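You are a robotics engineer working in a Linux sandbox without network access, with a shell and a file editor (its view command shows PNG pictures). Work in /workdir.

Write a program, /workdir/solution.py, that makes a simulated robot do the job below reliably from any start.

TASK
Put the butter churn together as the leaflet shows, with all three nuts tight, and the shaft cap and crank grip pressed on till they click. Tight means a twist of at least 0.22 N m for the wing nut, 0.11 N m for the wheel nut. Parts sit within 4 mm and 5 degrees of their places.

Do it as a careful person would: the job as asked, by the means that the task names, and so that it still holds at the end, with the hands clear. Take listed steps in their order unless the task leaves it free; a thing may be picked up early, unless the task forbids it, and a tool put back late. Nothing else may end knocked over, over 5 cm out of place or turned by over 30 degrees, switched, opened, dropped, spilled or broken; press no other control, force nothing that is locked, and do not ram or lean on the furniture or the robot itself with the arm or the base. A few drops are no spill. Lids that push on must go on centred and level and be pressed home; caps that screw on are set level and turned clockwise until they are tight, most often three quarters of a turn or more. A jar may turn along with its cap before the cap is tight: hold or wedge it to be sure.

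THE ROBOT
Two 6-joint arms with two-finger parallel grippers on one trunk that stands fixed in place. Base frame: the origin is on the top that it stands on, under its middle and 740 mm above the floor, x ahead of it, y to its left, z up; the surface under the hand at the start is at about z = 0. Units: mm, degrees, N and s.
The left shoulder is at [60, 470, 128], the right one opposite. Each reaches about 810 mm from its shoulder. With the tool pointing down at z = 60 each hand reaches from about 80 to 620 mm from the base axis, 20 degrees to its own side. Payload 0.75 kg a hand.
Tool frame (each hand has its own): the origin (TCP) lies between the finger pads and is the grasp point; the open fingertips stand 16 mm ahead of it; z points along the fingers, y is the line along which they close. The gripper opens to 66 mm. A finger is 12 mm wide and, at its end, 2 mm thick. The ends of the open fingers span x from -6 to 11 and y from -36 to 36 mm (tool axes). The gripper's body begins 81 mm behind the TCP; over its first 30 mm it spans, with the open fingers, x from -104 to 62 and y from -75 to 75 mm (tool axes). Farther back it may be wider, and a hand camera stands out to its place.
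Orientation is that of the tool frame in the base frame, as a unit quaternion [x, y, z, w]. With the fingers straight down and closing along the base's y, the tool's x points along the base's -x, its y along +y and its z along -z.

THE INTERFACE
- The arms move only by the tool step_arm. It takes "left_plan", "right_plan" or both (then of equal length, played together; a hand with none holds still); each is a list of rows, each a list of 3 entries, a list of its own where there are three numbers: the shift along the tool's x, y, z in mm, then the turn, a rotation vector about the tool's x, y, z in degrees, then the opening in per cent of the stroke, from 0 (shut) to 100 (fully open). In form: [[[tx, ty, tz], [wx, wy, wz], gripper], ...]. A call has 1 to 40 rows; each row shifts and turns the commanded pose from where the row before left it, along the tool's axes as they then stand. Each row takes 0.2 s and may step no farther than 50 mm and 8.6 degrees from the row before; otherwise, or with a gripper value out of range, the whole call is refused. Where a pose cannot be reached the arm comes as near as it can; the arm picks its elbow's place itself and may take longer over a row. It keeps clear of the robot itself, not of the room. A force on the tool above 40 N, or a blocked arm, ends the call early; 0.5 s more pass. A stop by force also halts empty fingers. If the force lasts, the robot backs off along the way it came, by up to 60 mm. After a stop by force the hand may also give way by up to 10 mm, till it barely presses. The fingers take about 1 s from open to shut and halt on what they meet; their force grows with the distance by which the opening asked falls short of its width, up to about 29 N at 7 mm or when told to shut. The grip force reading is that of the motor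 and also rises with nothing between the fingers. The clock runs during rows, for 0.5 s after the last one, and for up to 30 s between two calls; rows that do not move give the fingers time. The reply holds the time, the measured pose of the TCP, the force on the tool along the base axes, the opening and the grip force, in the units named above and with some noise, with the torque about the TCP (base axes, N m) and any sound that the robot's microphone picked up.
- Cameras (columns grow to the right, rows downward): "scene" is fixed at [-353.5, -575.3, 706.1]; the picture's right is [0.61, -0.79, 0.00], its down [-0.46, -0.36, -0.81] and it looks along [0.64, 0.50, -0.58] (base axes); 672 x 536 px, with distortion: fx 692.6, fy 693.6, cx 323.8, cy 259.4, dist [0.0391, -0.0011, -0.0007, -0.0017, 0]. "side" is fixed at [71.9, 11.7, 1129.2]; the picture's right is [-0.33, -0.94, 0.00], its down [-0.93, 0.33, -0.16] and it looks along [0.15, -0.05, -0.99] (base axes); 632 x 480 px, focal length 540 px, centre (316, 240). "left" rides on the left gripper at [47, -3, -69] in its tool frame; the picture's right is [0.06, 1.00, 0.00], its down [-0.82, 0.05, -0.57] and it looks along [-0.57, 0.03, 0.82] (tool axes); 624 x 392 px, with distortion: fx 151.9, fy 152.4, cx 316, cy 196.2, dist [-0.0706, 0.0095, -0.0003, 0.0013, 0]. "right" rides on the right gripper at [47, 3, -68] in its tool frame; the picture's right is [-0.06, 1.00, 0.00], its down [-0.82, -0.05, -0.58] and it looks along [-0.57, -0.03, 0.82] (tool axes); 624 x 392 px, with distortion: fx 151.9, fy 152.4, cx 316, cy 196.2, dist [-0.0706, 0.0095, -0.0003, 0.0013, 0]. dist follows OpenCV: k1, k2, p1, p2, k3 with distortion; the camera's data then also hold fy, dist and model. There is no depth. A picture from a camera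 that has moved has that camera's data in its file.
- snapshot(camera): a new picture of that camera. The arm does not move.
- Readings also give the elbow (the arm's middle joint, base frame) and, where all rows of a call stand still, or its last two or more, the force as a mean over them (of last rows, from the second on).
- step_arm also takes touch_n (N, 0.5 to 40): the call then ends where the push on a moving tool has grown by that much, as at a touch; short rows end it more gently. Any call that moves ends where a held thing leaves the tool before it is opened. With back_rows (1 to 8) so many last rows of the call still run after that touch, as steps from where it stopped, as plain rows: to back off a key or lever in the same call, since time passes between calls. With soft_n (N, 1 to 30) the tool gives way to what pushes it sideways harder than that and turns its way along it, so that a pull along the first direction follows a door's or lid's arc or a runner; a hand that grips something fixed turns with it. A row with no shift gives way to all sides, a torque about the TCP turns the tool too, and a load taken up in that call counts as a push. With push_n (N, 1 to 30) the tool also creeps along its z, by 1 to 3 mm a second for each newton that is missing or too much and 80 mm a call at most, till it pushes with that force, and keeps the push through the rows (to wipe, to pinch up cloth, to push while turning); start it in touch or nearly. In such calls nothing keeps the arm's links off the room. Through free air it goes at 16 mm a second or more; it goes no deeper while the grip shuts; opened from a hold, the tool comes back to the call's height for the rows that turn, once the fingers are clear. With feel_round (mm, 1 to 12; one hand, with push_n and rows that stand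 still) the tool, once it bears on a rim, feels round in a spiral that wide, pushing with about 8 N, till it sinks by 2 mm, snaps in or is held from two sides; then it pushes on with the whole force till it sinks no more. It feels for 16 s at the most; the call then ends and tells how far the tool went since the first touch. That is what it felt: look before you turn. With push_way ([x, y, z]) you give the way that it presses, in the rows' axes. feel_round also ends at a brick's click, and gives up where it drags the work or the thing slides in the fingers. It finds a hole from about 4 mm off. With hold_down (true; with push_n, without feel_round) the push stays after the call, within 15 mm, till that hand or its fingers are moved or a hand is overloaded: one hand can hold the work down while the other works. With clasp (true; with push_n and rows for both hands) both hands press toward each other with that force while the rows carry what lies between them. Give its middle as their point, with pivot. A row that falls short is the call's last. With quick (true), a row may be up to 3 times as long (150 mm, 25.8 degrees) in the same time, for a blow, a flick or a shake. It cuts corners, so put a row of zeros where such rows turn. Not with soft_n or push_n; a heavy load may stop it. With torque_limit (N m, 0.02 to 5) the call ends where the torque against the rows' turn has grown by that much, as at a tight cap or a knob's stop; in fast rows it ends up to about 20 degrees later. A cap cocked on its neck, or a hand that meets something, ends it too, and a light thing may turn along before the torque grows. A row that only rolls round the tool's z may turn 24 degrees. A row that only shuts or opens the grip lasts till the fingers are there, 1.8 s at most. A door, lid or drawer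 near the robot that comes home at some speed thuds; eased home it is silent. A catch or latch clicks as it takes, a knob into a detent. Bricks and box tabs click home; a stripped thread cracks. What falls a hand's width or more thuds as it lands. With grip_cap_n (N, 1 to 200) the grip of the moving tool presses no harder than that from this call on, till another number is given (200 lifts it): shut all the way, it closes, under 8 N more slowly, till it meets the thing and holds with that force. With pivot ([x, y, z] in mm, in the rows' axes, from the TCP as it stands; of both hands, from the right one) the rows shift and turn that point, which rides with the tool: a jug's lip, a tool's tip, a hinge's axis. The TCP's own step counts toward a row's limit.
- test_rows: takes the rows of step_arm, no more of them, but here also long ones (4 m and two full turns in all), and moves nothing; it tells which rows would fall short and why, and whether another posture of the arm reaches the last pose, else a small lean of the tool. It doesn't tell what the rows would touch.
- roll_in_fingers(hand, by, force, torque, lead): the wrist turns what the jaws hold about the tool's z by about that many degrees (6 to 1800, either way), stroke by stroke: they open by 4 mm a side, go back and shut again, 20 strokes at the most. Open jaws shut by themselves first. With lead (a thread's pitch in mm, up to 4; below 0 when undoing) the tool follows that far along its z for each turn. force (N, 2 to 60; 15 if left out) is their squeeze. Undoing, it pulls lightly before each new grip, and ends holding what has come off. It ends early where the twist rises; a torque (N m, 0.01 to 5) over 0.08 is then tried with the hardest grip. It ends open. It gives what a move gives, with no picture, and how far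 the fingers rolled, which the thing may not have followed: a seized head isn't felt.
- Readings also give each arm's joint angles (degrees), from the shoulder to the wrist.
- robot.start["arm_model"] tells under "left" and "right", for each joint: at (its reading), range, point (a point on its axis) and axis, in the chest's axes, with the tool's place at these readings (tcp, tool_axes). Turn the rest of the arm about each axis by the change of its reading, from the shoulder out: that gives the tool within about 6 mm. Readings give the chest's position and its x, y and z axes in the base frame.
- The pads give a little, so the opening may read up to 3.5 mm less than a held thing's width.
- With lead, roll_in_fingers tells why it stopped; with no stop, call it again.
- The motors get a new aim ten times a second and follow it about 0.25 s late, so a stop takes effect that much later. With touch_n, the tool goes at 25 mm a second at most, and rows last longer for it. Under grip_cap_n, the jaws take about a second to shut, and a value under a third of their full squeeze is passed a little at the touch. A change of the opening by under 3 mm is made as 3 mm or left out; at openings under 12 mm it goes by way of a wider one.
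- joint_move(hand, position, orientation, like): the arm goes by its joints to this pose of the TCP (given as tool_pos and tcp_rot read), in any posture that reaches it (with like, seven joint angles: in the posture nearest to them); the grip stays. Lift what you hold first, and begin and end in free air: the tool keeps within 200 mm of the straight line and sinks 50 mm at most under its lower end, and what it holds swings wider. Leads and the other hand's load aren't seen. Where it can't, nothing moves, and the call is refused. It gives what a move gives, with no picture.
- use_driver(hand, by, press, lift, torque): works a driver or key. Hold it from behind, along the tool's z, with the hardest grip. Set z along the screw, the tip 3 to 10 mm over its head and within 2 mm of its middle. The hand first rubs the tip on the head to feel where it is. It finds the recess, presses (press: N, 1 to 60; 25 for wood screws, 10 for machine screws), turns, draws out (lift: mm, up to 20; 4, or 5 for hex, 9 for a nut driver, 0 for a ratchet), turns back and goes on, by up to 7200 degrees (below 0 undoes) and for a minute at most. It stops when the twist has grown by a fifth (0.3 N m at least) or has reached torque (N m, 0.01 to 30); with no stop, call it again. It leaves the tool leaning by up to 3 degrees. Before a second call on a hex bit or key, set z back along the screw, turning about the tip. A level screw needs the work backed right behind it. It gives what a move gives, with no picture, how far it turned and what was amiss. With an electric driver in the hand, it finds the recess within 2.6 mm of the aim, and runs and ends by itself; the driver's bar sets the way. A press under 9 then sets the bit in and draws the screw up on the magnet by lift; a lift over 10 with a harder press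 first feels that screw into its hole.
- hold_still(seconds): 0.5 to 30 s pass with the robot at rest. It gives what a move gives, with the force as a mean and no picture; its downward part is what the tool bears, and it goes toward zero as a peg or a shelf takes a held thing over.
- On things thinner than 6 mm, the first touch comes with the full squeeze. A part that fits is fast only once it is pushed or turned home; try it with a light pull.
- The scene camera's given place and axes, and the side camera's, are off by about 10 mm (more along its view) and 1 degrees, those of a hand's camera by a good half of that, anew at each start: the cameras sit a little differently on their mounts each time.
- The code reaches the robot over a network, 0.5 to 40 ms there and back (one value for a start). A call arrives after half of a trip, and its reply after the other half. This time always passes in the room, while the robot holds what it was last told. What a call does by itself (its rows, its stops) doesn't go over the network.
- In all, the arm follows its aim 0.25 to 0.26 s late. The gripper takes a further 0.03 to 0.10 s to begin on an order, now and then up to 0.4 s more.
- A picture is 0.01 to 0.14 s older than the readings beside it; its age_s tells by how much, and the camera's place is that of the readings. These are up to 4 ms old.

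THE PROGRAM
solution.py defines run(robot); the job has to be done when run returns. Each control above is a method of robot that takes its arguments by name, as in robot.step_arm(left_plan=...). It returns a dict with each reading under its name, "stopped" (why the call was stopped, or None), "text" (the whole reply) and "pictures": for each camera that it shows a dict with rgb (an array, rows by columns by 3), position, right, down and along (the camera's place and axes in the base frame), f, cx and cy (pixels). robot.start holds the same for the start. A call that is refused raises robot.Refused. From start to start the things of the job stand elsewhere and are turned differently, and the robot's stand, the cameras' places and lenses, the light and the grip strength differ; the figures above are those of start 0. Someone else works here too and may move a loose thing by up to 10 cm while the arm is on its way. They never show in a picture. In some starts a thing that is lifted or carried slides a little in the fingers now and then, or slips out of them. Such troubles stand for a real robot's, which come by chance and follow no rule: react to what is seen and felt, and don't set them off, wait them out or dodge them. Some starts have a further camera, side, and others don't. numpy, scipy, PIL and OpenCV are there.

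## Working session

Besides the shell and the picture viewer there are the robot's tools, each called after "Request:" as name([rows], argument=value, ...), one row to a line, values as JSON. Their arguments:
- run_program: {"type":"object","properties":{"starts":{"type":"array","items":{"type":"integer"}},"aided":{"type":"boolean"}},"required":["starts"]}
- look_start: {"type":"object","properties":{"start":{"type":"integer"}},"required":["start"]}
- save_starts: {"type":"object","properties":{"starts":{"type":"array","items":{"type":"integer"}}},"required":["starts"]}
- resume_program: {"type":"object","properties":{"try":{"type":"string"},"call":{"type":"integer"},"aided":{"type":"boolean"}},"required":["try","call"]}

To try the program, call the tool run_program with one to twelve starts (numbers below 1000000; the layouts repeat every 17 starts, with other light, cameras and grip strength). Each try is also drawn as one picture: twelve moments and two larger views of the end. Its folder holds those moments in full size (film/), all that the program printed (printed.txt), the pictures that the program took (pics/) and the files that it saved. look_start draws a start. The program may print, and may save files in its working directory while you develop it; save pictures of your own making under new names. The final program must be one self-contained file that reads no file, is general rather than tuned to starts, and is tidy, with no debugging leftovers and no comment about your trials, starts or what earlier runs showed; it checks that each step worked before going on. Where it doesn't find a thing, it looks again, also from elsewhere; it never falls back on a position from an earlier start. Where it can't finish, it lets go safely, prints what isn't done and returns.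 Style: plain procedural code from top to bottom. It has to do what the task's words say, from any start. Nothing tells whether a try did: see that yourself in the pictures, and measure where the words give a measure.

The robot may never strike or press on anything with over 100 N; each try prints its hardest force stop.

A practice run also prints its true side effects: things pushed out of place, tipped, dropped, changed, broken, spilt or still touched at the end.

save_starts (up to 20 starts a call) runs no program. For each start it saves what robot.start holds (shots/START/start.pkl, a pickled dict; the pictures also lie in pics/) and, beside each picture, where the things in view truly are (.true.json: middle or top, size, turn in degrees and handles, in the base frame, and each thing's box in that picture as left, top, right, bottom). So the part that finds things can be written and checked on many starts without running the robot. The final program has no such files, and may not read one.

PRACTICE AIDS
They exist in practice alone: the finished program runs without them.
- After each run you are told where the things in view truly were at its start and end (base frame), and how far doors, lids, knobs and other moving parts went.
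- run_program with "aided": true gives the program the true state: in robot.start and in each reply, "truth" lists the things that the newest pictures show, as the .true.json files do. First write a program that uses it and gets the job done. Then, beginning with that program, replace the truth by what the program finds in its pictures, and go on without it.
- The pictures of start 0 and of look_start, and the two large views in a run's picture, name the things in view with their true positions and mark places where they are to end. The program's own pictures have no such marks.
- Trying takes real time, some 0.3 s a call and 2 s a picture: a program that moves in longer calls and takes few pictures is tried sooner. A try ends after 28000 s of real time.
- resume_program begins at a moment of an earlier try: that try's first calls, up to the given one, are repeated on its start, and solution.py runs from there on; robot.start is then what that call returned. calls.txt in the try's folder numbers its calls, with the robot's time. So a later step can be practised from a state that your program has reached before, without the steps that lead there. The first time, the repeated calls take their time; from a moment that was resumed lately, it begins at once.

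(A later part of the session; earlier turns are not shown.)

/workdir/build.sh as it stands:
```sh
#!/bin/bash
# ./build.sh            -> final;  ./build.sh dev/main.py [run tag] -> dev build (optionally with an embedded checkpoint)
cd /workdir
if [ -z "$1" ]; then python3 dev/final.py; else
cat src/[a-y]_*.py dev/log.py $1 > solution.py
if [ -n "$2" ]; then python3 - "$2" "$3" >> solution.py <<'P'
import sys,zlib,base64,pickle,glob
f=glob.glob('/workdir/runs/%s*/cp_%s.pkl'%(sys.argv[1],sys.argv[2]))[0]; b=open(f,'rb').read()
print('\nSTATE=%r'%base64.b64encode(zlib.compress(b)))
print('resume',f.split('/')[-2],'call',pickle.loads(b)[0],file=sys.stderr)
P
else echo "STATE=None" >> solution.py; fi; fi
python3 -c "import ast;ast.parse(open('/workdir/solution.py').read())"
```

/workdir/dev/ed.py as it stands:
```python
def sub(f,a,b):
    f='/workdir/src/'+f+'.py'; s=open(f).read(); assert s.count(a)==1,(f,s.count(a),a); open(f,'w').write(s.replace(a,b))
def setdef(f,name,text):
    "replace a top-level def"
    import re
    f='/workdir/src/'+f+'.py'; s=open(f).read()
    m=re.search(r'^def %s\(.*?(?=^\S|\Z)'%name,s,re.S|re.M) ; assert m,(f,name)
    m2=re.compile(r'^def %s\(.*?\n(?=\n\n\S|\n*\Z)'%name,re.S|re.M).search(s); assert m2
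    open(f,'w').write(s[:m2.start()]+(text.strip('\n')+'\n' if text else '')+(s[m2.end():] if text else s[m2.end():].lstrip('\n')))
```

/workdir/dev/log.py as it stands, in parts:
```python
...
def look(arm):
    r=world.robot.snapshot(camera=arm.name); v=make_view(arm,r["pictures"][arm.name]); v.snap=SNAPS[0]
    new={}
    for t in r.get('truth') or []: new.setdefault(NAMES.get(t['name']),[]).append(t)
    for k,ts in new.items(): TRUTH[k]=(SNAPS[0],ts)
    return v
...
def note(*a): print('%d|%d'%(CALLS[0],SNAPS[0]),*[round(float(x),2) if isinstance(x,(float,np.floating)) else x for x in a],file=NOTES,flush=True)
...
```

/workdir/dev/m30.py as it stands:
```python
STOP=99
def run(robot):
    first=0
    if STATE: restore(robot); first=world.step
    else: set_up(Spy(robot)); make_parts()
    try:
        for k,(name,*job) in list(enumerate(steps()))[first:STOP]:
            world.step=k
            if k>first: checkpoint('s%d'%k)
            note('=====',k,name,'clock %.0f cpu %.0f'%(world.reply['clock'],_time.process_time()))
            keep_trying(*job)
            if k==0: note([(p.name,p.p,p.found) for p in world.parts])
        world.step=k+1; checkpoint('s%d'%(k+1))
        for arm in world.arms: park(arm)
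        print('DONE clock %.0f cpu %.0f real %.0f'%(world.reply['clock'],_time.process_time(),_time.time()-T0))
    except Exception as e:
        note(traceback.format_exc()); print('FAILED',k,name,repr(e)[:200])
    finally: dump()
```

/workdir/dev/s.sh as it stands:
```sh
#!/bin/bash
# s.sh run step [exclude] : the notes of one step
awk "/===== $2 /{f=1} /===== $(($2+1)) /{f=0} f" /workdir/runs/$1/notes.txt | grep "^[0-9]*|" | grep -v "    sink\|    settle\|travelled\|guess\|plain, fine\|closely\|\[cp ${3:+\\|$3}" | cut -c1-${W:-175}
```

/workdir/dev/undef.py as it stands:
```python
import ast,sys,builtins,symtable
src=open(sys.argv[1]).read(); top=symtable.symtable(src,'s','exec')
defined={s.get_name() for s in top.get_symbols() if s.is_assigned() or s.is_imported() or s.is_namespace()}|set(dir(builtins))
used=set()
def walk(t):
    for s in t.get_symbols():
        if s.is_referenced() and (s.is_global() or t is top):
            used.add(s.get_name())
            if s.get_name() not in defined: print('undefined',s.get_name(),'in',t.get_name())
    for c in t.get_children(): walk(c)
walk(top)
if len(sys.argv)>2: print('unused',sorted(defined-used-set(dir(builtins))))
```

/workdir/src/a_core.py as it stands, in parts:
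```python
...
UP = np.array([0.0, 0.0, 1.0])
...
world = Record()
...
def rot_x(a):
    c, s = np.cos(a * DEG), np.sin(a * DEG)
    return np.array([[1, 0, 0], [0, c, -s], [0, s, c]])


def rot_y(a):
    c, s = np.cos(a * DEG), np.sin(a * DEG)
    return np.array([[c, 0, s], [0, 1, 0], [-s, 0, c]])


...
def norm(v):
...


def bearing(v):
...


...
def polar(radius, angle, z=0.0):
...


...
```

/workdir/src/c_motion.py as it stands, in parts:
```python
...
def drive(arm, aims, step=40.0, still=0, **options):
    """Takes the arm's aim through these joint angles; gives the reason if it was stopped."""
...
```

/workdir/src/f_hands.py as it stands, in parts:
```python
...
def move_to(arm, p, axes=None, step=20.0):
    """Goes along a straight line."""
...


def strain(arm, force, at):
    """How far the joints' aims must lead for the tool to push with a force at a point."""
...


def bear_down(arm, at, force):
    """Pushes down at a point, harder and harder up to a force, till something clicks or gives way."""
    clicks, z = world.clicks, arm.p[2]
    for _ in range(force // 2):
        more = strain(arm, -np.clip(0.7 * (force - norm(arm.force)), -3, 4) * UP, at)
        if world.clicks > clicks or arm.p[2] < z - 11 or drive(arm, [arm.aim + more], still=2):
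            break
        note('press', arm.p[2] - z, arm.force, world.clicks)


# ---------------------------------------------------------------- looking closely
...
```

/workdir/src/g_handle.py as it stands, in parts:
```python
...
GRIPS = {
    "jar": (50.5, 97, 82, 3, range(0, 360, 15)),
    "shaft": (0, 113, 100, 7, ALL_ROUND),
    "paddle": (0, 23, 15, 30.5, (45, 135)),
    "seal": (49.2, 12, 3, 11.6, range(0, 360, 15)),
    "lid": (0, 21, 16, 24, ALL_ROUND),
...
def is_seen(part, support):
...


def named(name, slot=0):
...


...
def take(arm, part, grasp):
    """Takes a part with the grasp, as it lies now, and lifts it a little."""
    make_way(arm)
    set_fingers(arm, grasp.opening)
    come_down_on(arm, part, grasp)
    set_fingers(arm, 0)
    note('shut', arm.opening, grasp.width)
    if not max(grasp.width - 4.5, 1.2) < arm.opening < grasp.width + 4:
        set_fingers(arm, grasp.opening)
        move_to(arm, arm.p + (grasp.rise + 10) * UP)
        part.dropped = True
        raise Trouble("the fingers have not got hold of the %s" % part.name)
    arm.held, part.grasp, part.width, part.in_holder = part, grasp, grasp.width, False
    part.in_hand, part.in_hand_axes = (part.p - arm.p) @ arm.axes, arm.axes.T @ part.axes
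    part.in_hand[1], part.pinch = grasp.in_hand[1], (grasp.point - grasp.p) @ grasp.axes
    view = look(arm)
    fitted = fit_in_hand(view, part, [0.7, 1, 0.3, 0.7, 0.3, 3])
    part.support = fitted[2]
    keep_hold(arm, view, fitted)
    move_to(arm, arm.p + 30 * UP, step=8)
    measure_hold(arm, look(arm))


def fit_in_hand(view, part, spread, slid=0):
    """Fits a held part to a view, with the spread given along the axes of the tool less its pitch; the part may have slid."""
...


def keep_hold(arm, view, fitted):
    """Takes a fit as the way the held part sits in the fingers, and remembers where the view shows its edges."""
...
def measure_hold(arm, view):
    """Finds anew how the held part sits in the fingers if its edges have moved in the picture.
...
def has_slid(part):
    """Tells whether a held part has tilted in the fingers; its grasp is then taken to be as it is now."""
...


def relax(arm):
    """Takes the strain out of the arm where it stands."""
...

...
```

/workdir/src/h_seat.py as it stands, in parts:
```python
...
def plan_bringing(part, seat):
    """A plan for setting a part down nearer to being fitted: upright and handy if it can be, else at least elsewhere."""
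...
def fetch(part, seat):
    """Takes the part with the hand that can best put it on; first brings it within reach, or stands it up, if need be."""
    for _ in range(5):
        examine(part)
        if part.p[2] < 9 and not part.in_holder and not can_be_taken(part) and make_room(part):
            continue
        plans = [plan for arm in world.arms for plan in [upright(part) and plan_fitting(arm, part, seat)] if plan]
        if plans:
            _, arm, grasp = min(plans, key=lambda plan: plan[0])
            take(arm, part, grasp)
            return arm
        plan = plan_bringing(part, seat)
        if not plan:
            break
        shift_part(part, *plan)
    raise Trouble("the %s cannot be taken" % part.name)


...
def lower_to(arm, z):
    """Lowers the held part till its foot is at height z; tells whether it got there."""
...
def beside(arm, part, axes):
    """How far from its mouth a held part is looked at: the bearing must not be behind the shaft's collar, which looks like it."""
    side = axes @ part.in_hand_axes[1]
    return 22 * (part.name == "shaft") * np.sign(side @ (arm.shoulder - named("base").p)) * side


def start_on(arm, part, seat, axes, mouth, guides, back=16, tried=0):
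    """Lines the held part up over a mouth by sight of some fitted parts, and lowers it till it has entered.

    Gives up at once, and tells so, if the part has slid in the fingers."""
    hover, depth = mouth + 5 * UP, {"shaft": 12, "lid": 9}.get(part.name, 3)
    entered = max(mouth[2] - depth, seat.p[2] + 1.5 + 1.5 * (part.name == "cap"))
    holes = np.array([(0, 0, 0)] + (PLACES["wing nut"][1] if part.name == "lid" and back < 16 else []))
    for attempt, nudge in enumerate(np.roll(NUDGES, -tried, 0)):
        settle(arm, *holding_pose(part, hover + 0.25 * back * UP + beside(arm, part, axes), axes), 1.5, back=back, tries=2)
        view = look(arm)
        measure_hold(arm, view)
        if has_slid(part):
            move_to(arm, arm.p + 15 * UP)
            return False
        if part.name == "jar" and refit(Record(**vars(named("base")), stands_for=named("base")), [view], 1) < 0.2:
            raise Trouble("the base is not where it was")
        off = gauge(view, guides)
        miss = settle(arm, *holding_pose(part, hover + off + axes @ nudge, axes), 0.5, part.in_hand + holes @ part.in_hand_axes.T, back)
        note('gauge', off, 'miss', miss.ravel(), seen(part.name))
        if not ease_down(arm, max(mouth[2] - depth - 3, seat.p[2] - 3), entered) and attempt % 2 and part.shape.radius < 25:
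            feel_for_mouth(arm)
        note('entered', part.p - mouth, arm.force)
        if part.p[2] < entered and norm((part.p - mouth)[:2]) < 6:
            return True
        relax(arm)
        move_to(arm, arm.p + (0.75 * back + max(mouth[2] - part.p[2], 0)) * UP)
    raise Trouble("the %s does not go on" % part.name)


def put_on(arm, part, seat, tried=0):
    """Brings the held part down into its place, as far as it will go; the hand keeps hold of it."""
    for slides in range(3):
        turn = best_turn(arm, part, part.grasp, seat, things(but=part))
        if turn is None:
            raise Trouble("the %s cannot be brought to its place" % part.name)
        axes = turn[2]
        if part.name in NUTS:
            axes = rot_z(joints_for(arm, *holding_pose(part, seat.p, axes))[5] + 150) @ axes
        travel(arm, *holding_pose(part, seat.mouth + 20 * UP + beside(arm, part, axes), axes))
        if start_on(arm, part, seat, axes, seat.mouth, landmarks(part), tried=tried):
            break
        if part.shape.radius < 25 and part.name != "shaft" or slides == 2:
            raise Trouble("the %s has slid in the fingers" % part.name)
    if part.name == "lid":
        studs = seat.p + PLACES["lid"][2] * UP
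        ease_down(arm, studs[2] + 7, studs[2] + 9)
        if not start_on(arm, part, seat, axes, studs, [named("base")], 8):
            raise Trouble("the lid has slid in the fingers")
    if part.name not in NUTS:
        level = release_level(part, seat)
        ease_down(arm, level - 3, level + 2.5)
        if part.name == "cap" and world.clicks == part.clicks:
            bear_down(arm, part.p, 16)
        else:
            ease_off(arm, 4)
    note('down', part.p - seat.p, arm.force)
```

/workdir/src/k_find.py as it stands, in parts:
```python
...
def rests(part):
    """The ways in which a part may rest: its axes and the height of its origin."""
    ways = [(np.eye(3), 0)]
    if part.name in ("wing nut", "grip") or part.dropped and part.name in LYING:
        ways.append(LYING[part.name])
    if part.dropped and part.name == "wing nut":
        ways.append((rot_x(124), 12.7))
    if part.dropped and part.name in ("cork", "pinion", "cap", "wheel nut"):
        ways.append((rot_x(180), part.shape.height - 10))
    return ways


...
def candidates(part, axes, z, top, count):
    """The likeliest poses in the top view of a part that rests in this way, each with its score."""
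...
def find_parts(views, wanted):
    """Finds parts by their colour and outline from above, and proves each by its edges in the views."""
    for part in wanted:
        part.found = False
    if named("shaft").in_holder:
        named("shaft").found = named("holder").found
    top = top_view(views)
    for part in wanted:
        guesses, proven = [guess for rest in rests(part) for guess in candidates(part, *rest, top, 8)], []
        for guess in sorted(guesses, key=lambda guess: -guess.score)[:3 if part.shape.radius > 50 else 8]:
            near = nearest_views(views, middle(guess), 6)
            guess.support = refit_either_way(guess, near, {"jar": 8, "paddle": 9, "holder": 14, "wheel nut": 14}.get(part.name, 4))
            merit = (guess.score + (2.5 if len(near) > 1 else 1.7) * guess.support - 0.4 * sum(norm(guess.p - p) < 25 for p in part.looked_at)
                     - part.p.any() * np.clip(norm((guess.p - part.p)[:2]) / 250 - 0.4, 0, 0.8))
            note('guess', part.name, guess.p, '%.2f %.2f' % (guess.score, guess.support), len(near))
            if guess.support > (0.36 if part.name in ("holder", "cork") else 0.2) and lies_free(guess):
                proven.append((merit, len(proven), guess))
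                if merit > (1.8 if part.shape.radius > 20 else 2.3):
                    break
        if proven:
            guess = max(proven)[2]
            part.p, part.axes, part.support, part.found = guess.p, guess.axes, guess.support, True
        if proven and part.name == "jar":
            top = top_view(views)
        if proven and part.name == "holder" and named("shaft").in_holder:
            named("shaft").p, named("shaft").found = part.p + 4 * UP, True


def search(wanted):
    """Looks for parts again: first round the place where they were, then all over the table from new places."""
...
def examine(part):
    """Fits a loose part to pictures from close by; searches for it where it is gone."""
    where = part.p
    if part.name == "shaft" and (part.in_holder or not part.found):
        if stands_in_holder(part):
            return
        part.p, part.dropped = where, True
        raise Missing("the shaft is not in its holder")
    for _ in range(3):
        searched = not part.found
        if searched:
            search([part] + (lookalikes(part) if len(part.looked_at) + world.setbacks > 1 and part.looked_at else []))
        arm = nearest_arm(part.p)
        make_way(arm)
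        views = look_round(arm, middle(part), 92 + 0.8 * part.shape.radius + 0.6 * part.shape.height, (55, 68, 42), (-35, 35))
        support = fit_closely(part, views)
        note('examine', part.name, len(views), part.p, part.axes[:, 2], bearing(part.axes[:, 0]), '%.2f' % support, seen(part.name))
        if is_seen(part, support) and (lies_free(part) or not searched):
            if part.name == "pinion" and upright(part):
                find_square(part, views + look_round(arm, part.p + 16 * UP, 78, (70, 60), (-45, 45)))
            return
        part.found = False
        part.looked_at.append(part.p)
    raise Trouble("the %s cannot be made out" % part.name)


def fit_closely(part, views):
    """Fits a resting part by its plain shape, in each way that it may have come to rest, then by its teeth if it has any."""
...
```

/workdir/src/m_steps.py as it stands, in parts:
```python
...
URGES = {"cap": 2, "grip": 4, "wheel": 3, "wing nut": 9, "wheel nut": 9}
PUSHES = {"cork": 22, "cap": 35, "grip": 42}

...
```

```bash
cd /workdir; cat > /tmp/e.py <<'E'
exec(open('/workdir/dev/ed.py').read())
sub('h_seat','''    return 22 * (part.name == "shaft")''','''    return 25 * (part.name == "shaft")''')
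sub('h_seat','''def start_on(''','''def slide_of(shaft):
    """How far the held shaft is taken to have slid down in the fingers."""
    return (shaft.pinch - shaft.in_hand) @ shaft.in_hand_axes[:, 2] - GRIPS["shaft"][1]


def sound(arm, shaft):
    """Touches the jar's floor with the held shaft: seen from its end, a slide and a tilt look much alike. Gives a new view."""
    floor, start = named("jar").p[2] + 4, arm.p
    lower_to(arm, floor - slide_of(shaft) - 5)
    error = shaft.p[2] - floor
    note('sounded', slide_of(shaft), error, arm.force)
    relax(arm)
    move_to(arm, start + error * UP, step=8)
    view = look(arm)
    keep_hold(arm, view, fit_in_hand(view, shaft, (2, 1, 0.5, 1.5, 15, 15), error))
    shaft.sounded = slide_of(shaft)
    return view


def start_on(''')
sub('h_seat','''        measure_hold(arm, view)
        if has_slid(part):
''','''        measure_hold(arm, view)
        if part.name == "shaft" and abs(slide_of(part) - part.sounded) > 4 and abs(part.grasp.pitch) < 20:
            view = sound(arm, part)
        if has_slid(part):
''')
sub('g_handle','''    arm.held, part.grasp, part.width, part.in_holder = part, grasp, grasp.width, False
''','''    arm.held, part.grasp, part.width, part.in_holder, part.sounded = part, grasp, grasp.width, False, 0
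''')
sub('h_seat','''    for slides in range(3):
''','''    for slides in range(4):
''')
sub('h_seat','''or slides == 2:''','''or slides == 3:''')
# wheel nut
sub('k_find','''        ways.append((rot_x(124), 12.7))
''','''        ways.append((rot_x(124), 12.7))
    if part.dropped and part.name == "wheel nut":
        ways.append((rot_y(71.5), 7.4))
''')
sub('k_find','''        guesses, proven = [guess for rest in rests(part) for guess in candidates(part, *rest, top, 8)], []
        for guess in sorted(guesses, key=lambda guess: -guess.score)[:3 if part.shape.radius > 50 else 8]:
''','''        count = 3 if part.shape.radius > 50 else 14 if part.name == "wheel nut" else 8
        guesses, proven = [guess for rest in rests(part) for guess in candidates(part, *rest, top, count)], []
        for guess in sorted(guesses, key=lambda guess: -guess.score)[:count * (1 + part.dropped)]:
''')
sub('k_find','''        support = fit_closely(part, views)
''','''        support = fit_closely(part, views)
        if not (is_seen(part, support - 0.1) or part.dropped):
            part.dropped = True
            support = fit_closely(part, views)
''')
sub('h_seat','''        plan = plan_bringing(part, seat)
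        if not plan:
            break
''','''        plan = plan_bringing(part, seat)
        if not plan:
            part.found = part.p[2] > 9 or part.in_holder  # something else may have been taken for it
            part.looked_at.append(part.p)
            break
''')
E
python3 /tmp/e.py; python3 - <<'E'
import glob,re,numpy as np,collections
S=collections.defaultdict(list);Fs=collections.defaultdict(list)
for f in glob.glob('/workdir/runs/04[6-9]_start*/notes.txt'):
    for l in open(f):
        m=re.search(r'examine ([a-z ]+) (\d) \[([^\]]*)\] \[([^\]]*)\] \S+ (\S+) <(.*)>',l)
        if m and 'old' not in m.group(6):
            p=np.array(m.group(3).split(),float)[:2]; T=[np.array(t,float) for t in re.findall(r'at\((-?\d+),(-?\d+)',m.group(6))]
            if T: (S if min(np.linalg.norm(t-p) for t in T)<28 else Fs)[m.group(1)].append(float(m.group(5)))
for k,v in S.items(): print(k,len(v),np.sort(v)[:8],'false',np.sort(Fs[k])[::-1][:5])
E
grep -h -A14 "SLIP shaft" runs/0[34]*/notes.txt | grep "SLIP shaft\|examine shaft" | cut -c1-170; grep -l "SLIP shaft" runs/0[34]*/notes.txt
```

```text
base 134 [0.47 0.48 0.49 0.49 0.5  0.51 0.51 0.52] false []
lid 65 [0.15 0.68 0.69 0.7  0.71 0.71 0.72 0.72] false [0.4  0.03 0.02 0.02]
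cork 50 [0.6  0.62 0.64 0.64 0.65 0.67 0.67 0.67] false [0.22 0.04]
cap 60 [0.23 0.44 0.51 0.52 0.53 0.54 0.55 0.56] false [0.45 0.3  0.26 0.26 0.25]
jar 69 [0.26 0.27 0.29 0.29 0.29 0.3  0.3  0.3 ] false [ 0.13 -0.   -0.01]
paddle 89 [0.6  0.61 0.63 0.63 0.64 0.64 0.64 0.64] false [0.37 0.12 0.11 0.1  0.06]
seal 49 [0.81 0.84 0.84 0.86 0.86 0.86 0.86 0.87] false [ 0.48 -0.01]
wing nut 293 [0.21 0.23 0.24 0.25 0.29 0.32 0.48 0.49] false [0.51 0.47 0.47 0.43 0.42]
pinion 47 [0.36 0.39 0.39 0.4  0.41 0.41 0.42 0.42] false []
spacer 58 [0.64 0.65 0.65 0.72 0.72 0.76 0.76 0.77] false []
wheel 56 [0.38 0.39 0.4  0.41 0.41 0.42 0.42 0.42] false []
wheel nut 94 [0.15 0.17 0.19 0.2  0.24 0.25 0.28 0.29] false [0.38 0.37 0.33 0.29 0.29]
grip 163 [0.03 0.06 0.11 0.51 0.53 0.56 0.57 0.57] false [0.83 0.8  0.73 0.73 0.71]
211|72 SLIP shaft 0.0 clock: 412.2
262|81 SLIP shaft 0.0 [450.42 179.82 186.41] base [326.62 117.4    0.  ] <rel(35,134) z29.0 y-90.0 t0>
274|86 examine shaft 2 [451.85 179.75   4.  ] 0.49 <at(450,180) z4.0 y-107.0 t0>
runs/040_start38/notes.txt
runs/046_start45/notes.txt
```

```bash
cd /workdir; for r in 047_start69 047_start68 044_start52 040_start38; do echo $r; W=140 dev/s.sh $r 3 "near, far\|gauge\|hold shaft" | tail -n +5 | head -7; done; cat > dev/r.sh <<'E'
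#!/bin/bash
# r.sh run step stop : build for a resume at a step, stopping before another
sed "s/^STOP=99/STOP=${3:-99}/" /workdir/dev/m30.py > /tmp/m30.py; /workdir/build.sh /tmp/m30.py $1 s$2; python3 /workdir/dev/undef.py /workdir/solution.py
E
chmod +x dev/r.sh; dev/r.sh 049_start83 3 4
```

```text
047_start69
284|89 shut 6.6 7
287|91 in place shaft 0.52 133 <rel(-127,93) z30.0 y-89.0 t0>
290|92 in place shaft 0.09 133 <rel(1,1) z48.0 y-118.0 t1>
298|92 entered [ -0.57  -1.48 -15.1 ] [ 0.9 -1.6  2.2]
301|92 down [-0.39 -1.85 -2.71] [ 1.3 -1.3  2.3]
311|95 churn base 3 [0.07 0.3  0.  ] -0.03 0.54
311|95 seated? shaft home [ 0.54 -0.51 -0.15] -0.07 high [ 1.47 -5.14  5.93] 0.01 tilt 5.8 <rel(-17,-10) z17.0 y-115.0 t36>
047_start68
284|91 shut 6.6 7
287|93 in place shaft 0.14 105 <rel(-9,154) z28.0 y-90.0 t1>
287|93 stayed? 29.75 97.46
292|94 in place shaft 0.13 110 <rel(9,5) z16.0 y-144.0 t5>
296|95 in place shaft 0.41 35 <rel(13,-3) z24.0 y172.0 t6>
305|95 entered [ 0.57 -2.97 -0.99] [ 5.4 -6.2  7.3]
309|96 in place shaft 0.27 53 <rel(15,-3) z27.0 y171.0 t7>
044_start52
308|111 shut 6.6 7
311|113 in place shaft 0.24 75 <rel(-149,75) z30.0 y-91.0 t1>
311|113 stayed? 41.56 93.85
315|114 in place shaft 0.34 49 <rel(3,1) z55.0 y-123.0 t3>
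327|114 entered [ 0.73 -1.5  -5.19] [ 5.6 -7.3  7. ]
327|114 down [ 0.73 -1.5  19.31] [ 5.6 -7.3  7. ]
337|117 churn base 3 [-0.41 -0.17  0.  ] 0.27 0.47
040_start38
209|71   slid? [-49.29   0.75  -9.61] [ -0.15 -23.04  -0.06] 0.41 <at(399,231) z4.0 y-120.0 t1>
209|71 TROUBLE no clear way for the left arm
210|72 put back shaft [420. 140.   0.]
211|72 STOPPED left stopped in row 9 (left hand): the held thing left the tool; the commanded pose is now the measured one [421.96 170.58 15
211|72 SLIP shaft 0.0 clock: 412.2
211|72 TROUBLE the shaft has slipped out of the fingers
218|75 churn base 3 [-0.14  0.54  0.  ] -0.31 0.50resume 049_start83 call 159
```

Request:
resume_program(try="049_start83", call=159, aided=true)

```text
start 83: the program ran to its end; ended at 455 s after 69 calls; force stops 0; side effects: none; picture: runs/050_start83/film.png
truly, at the start (base frame, mm): churn base middle [221.0, 96.0, 74.0], turned -166.0 degrees; churn jar middle [137.0, 269.0, 56.0], turned -97.0 degrees; churn shaft middle [400.0, 230.0, 83.0], turned -90.0 degrees; churn paddle middle [544.0, 347.0, 15.0], turned -6.0 degrees; churn paddle middle [445.0, 492.0, 15.0], turned 159.0 degrees; seal ring middle [283.0, 311.0, 7.0], turned -161.0 degrees; churn lid middle [331.0, -163.0, 28.0], turned -3.0 degrees; small pinion middle [376.0, -54.0, 8.0], turned -73.0 degrees; spacer bush middle [444.0, -55.0, 6.0], turned 55.0 degrees; crank wheel middle [363.0, -345.0, 14.0], turned -15.0 degrees; cork stopper middle [444.0, 107.0, 13.0], turned -171.0 degrees; wing nut middle [539.0, -238.0, 8.0], turned -147.0 degrees; wing nut middle [390.0, 15.0, 8.0], turned -23.0 degrees; shaft cap middle [431.0, 295.0, 8.0], turned 100.0 degrees; wheel nut middle [500.0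, -388.0, 11.0], turned -70.0 degrees; crank grip middle [138.0, -236.0, 10.0], turned 47.0 degrees
truly, at the end (base frame, mm): churn base middle [221.0, 96.0, 74.0], turned -166.0 degrees; churn jar middle [221.0, 94.0, 66.0], turned -82.0 degrees; churn shaft middle [221.0, 94.0, 96.0], turned -113.0 degrees; churn paddle middle [544.0, 347.0, 15.0], turned -6.0 degrees; churn paddle middle [445.0, 492.0, 15.0], turned 159.0 degrees; seal ring middle [283.0, 311.0, 7.0], turned -161.0 degrees; churn lid middle [331.0, -163.0, 28.0], turned -3.0 degrees; small pinion middle [376.0, -54.0, 8.0], turned -73.0 degrees; spacer bush middle [444.0, -55.0, 6.0], turned 55.0 degrees; crank wheel middle [363.0, -345.0, 14.0], turned -15.0 degrees; cork stopper middle [444.0, 107.0, 13.0], turned -171.0 degrees; wing nut middle [539.0, -238.0, 8.0], turned -147.0 degrees; wing nut middle [390.0, 15.0, 8.0], turned -23.0 degrees; shaft cap middle [431.0, 295.0, 8.0], turned 100.0 degrees; wheel nut middle [500.0, -388.0, 11.0], turned -70.0 degrees; crank grip middle [138.0, -236.0, 10.0], turned 47.0 degrees
DONE clock 454 cpu 6 real 132
```

```bash
cd /workdir; W=150 dev/s.sh 050_start83 3 "near, far" | tail -n +6
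```

```text
178|5 hold shaft [-0.65  1.69 -0.06] [-0.52 -0.09  0.23] 0.44
180|6 in place shaft 0.39 104 <rel(-205,-86) z29.0 y-89.0 t1>
180|6 hold shaft [-12.4   -0.26  28.08] [ 0.21 -5.78  1.88] 0.56
185|7 in place shaft 0.48 45 <rel(-23,-8) z77.0 y-118.0 t4>
185|7 hold shaft [-0.68  1.14 -0.07] [-0.33 -0.26  0.36] 0.38
199|7 sounded 28.48 -26.32 [ 2.7 -5.4 13.7]
202|8 hold shaft [ 13.88  -1.82 -25.88] [0.09 7.1  7.02] 0.47
208|8 gauge [0.7  0.21 0.  ] miss [-0.13  0.57  0.44] <rel(-21,-9) z45.0 y-120.0 t7>
212|8 entered [  0.87  -0.83 -14.54] [ 1.6 -0.7  3. ]
216|8 down [ 0.84 -1.63 -2.33] [ 2.1 -2.3  9.2]
226|11 churn base 3 [0.63 0.36 0.  ] 0.02 0.43
226|11 seated? shaft home [-0.49 -0.23 -0.06] 0.37 high [-0.5  -0.13  1.72] 0.36 tilt 0.2 <rel(0,2) z17.0 y-113.0 t0>
```

```bash
cd /workdir; for s in 86 88 91 92 89 90; do echo "== $s"; W=170 dev/s.sh 049_start$s 17 | awk '/ down /{f=1} f' | grep "down\|press\|STOPPED\|seated\|HEARD" | awk '/press/{last=$0; n++; next} {if(n)print "  x" n, last; n=0; print}' | sed 's/^[0-9|]* //; s/  */ /g; s/stopped in row.*//; s/high \[.*\] //' | cut -c1-130; done
```

```text
== 86
set down [-1.54 -0.76 -0.11] [-1.3 2.4 16.1]
down [ 0.77 -0.39 -0.11] [-0.6 0.3 1.6]
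 x12 1513|302 press -2.2 [ 0.4 -2.3 34.8] 1
STOPPED left 
seated? grip home [0.01 1.56 1.35] 0.78 0.80 tilt 0.3 <rel(30,51) z165.0 y-32.0 t0>
 x10 1545|308 press -2.57 [ 2.2 -3. 29.6] 1
STOPPED left 
seated? grip home [0.08 1.39 0.99] 0.80 0.81 tilt 0.3 <rel(30,49) z165.0 y-30.0 t0>
 x5 1571|314 press -1.67 [ 4.6 -3.4 16.1] 1
HEARD heard: snap
 x1 1572|314 press -2.06 [ 6.7 -8.7 21.3] 2
seated? grip home [0.14 1.39 0.22] 0.79 0.80 tilt 0.6 <rel(30,48) z164.0 y-30.0 t0>
== 88
set down [-1.6 0.63 -0.71] [ 0.4 -1.8 15. ]
down [-0.15 -0.76 -0.48] [-1.8 3.7 -0.9]
 x10 1618|336 press -2.38 [ 2.1 -0.9 29.5] 1
STOPPED left 
seated? grip home [-0.38 0.82 0.87] 0.76 0.77 tilt 0.2 <rel(-26,-41) z165.0 y-63.0 t0>
 x12 1652|342 press -2.28 [ 0. 0.7 36.4] 1
HEARD heard: snap
STOPPED left 
seated? grip home [-0.16 0.36 -0.13] 0.72 0.69 tilt 0.5 <rel(-25,-40) z164.0 y-63.0 t0>
== 91
set down [-0.44 -1.18 0.7 ] [-2.3 2.1 15.2]
down [-0.82 -0.4 -0.03] [-1.4 4.3 -2.7]
 x12 1418|274 press -3.24 [-2. -1.9 37. ] 1
STOPPED left 
seated? grip home [0.05 0.71 0.96] 0.75 0.76 tilt 0.4 <rel(29,49) z165.0 y143.0 t0>
 x10 1450|280 press -2.96 [ 3.6 -8.7 36.7] 1
STOPPED left 
seated? grip home [0.04 0.44 0.69] 0.71 0.71 tilt 0.6 <rel(29,49) z165.0 y150.0 t0>
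 x11 1482|286 press -2.55 [-0.4 -1.7 32.8] 1
HEARD heard: snap
STOPPED left 
seated? grip home [0.18 1.37 0.48] 0.78 0.79 tilt 0.2 <rel(28,48) z164.0 y154.0 t0>
== 92
set down [ 0.77 -0.65 -1.02] [0.3 1.1 2.2]
down [ 0.56 -1.17 -0.37] [0.6 0.1 1.5]
 x9 1802|370 press -2.29 [ 1.2 -0.4 26. ] 1
STOPPED left 
seated? grip home [ 0.44 -0.56 0.85] 0.76 0.77 tilt 0.3 <rel(-26,-60) z165.0 y37.0 t0>
 x10 1835|376 press -2.31 [ 2.4 -2.5 32.9] 1
HEARD heard: snap
STOPPED left 
seated? grip home [ 0.49 -0.64 -0.22] 0.78 0.78 tilt 0.2 <rel(-27,-58) z164.0 y36.0 t0>
== 89
set down [ 0.09 -0.97 0.69] [-5.5 2.1 21.2]
set down [-0.89 -1.19 -0.67] [ 1. 1.8 17.1]
down [ 0.8 -1.09 0.03] [-4.5 8.3 -5.6]
 x5 1483|289 press -2.59 [-0.7 1.7 8.3] 1
HEARD heard: snap
 x1 1484|289 press -3.21 [-1. 0.8 13.2] 2
seated? grip home [-0.25 1.24 0.6 ] 0.78 0.77 tilt 0.2 <rel(29,51) z164.0 y-26.0 t0>
== 90
down [-0.04 0.48 -0.03] [-0.4 0.7 1. ]
 x5 1330|266 press -2.22 [ 1.6 -1.1 15.6] 1
HEARD heard: snap
 x1 1331|266 press -2.64 [-0.3 3.2 15.9] 2
seated? grip home [ 0.02 -0.06 -0.24] 0.75 0.76 tilt 0.1 <rel(-28,52) z164.0 y-24.0 t0>
```

```bash
cd /workdir; cat > /tmp/e.py <<'E'
exec(open('/workdir/dev/ed.py').read())
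setdef('f_hands','bear_down','''
def bear_down(arm, at, force):
    """Pushes down at a point, harder and harder up to a force, and then rocks the push, till something clicks or gives way."""
    clicks, z, out = world.clicks, arm.p[2], polar(2.5, bearing(at - arm.shoulder))
    for rock in [0] * (force // 3) + [1, 1, 1, -1, -1, -1, -1, -1, -1, 1, 1, 1] * (force > 25):
        more = strain(arm, rock * out - np.clip(0.7 * (force - arm.force[2]), -3, 4) * UP, at)
        if world.clicks > clicks or arm.p[2] < z - 11 or drive(arm, [arm.aim + more], still=2):
            break
        note('press', rock, arm.p - at, arm.force, world.clicks)
''')
sub('m_steps','''PUSHES = {"cork": 22, "cap": 35, "grip": 42}''','''PUSHES = {"cork": 22, "cap": 30, "grip": 30}''')
E
python3 /tmp/e.py; dev/r.sh 049_start91 17; W=170 dev/s.sh 049_start91 17 | awk '/ down /{f=1} f' | grep "press\|STOPPED" | head -13 | sed 's/  */ /g' | tr '\n' ';'
```

```text
1407|274 press -0.4 [ 1.9 -3.5 2.6] 1;1408|274 press -0.48 [ 2.1 -2.7 4.2] 1;1409|274 press -1.46 [ 4.5 -7.5 11.6] 1;1410|274 press -1.84 [-0.6 -0.1 8.9] 1;1411|274 press -2.15 [ 4.1 -7.8 17. ] 1;1412|274 press -2.29 [ 3.5 -8.5 19.3] 1;1413|274 press -2.56 [ 3.9 -8.8 25.3] 1;1414|274 press -2.72 [-2.2 1. 19.9] 1;1415|274 press -2.8 [-4.8 2.7 22.2] 1;1416|274 press -2.95 [-0.6 -3.4 29. ] 1;1417|274 press -3.13 [-3.3 -0.8 30.9] 1;1418|274 press -3.24 [-2. -1.9 37. ] 1;1419|274 STOPPED left stopped in row 3 (left hand): the force on the tool passed its limit at 46 N (the readings are from after the stop); the commanded pose is now the m;resume 049_start91 call 1326
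```

```bash
cd /workdir; ls; ls runs | tail -20; cat build.sh; wc src/*.py
```

```text
build.sh
dev
old
pics
runs
shots
solution.py
src
start0
tab.py
048_start76
048_start77
048_start78
048_start79
048_start80
048_start81
048_start85
049_start82
049_start83
049_start84
049_start86
049_start87
049_start88
049_start89
049_start90
049_start91
049_start92
049_start93
049_start94
050_start83
#!/bin/bash
# ./build.sh            -> final;  ./build.sh dev/main.py [run tag] -> dev build (optionally with an embedded checkpoint)
cd /workdir
if [ -z "$1" ]; then python3 dev/final.py; else
cat src/[a-y]_*.py dev/log.py $1 > solution.py
if [ -n "$2" ]; then python3 - "$2" "$3" >> solution.py <<'P'
import sys,zlib,base64,pickle,glob
f=glob.glob('/workdir/runs/%s*/cp_%s.pkl'%(sys.argv[1],sys.argv[2]))[0]; b=open(f,'rb').read()
print('\nSTATE=%r'%base64.b64encode(zlib.compress(b)))
print('resume',f.split('/')[-2],'call',pickle.loads(b)[0],file=sys.stderr)
P
else echo "STATE=None" >> solution.py; fi; fi
python3 -c "import ast;ast.parse(open('/workdir/solution.py').read())"
   220   1052   7879 src/a_core.py
   107    723   5552 src/b_calib.py
   281   1697  12497 src/c_motion.py
   169   1158  10099 src/d_shapes.py
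   179   1303   9477 src/e_fit.py
   168   1114   7601 src/f_hands.py
   418   2840  20247 src/g_handle.py
   250   1710  12355 src/h_seat.py
   171    995   7213 src/i_screw.py
   110    748   5516 src/j_survey.py
   316   2096  16630 src/k_find.py
   138   1053   7374 src/l_base.py
   226   1399  10886 src/m_steps.py
    27     87    835 src/z_main.py
  2780  17975 134161 total
```

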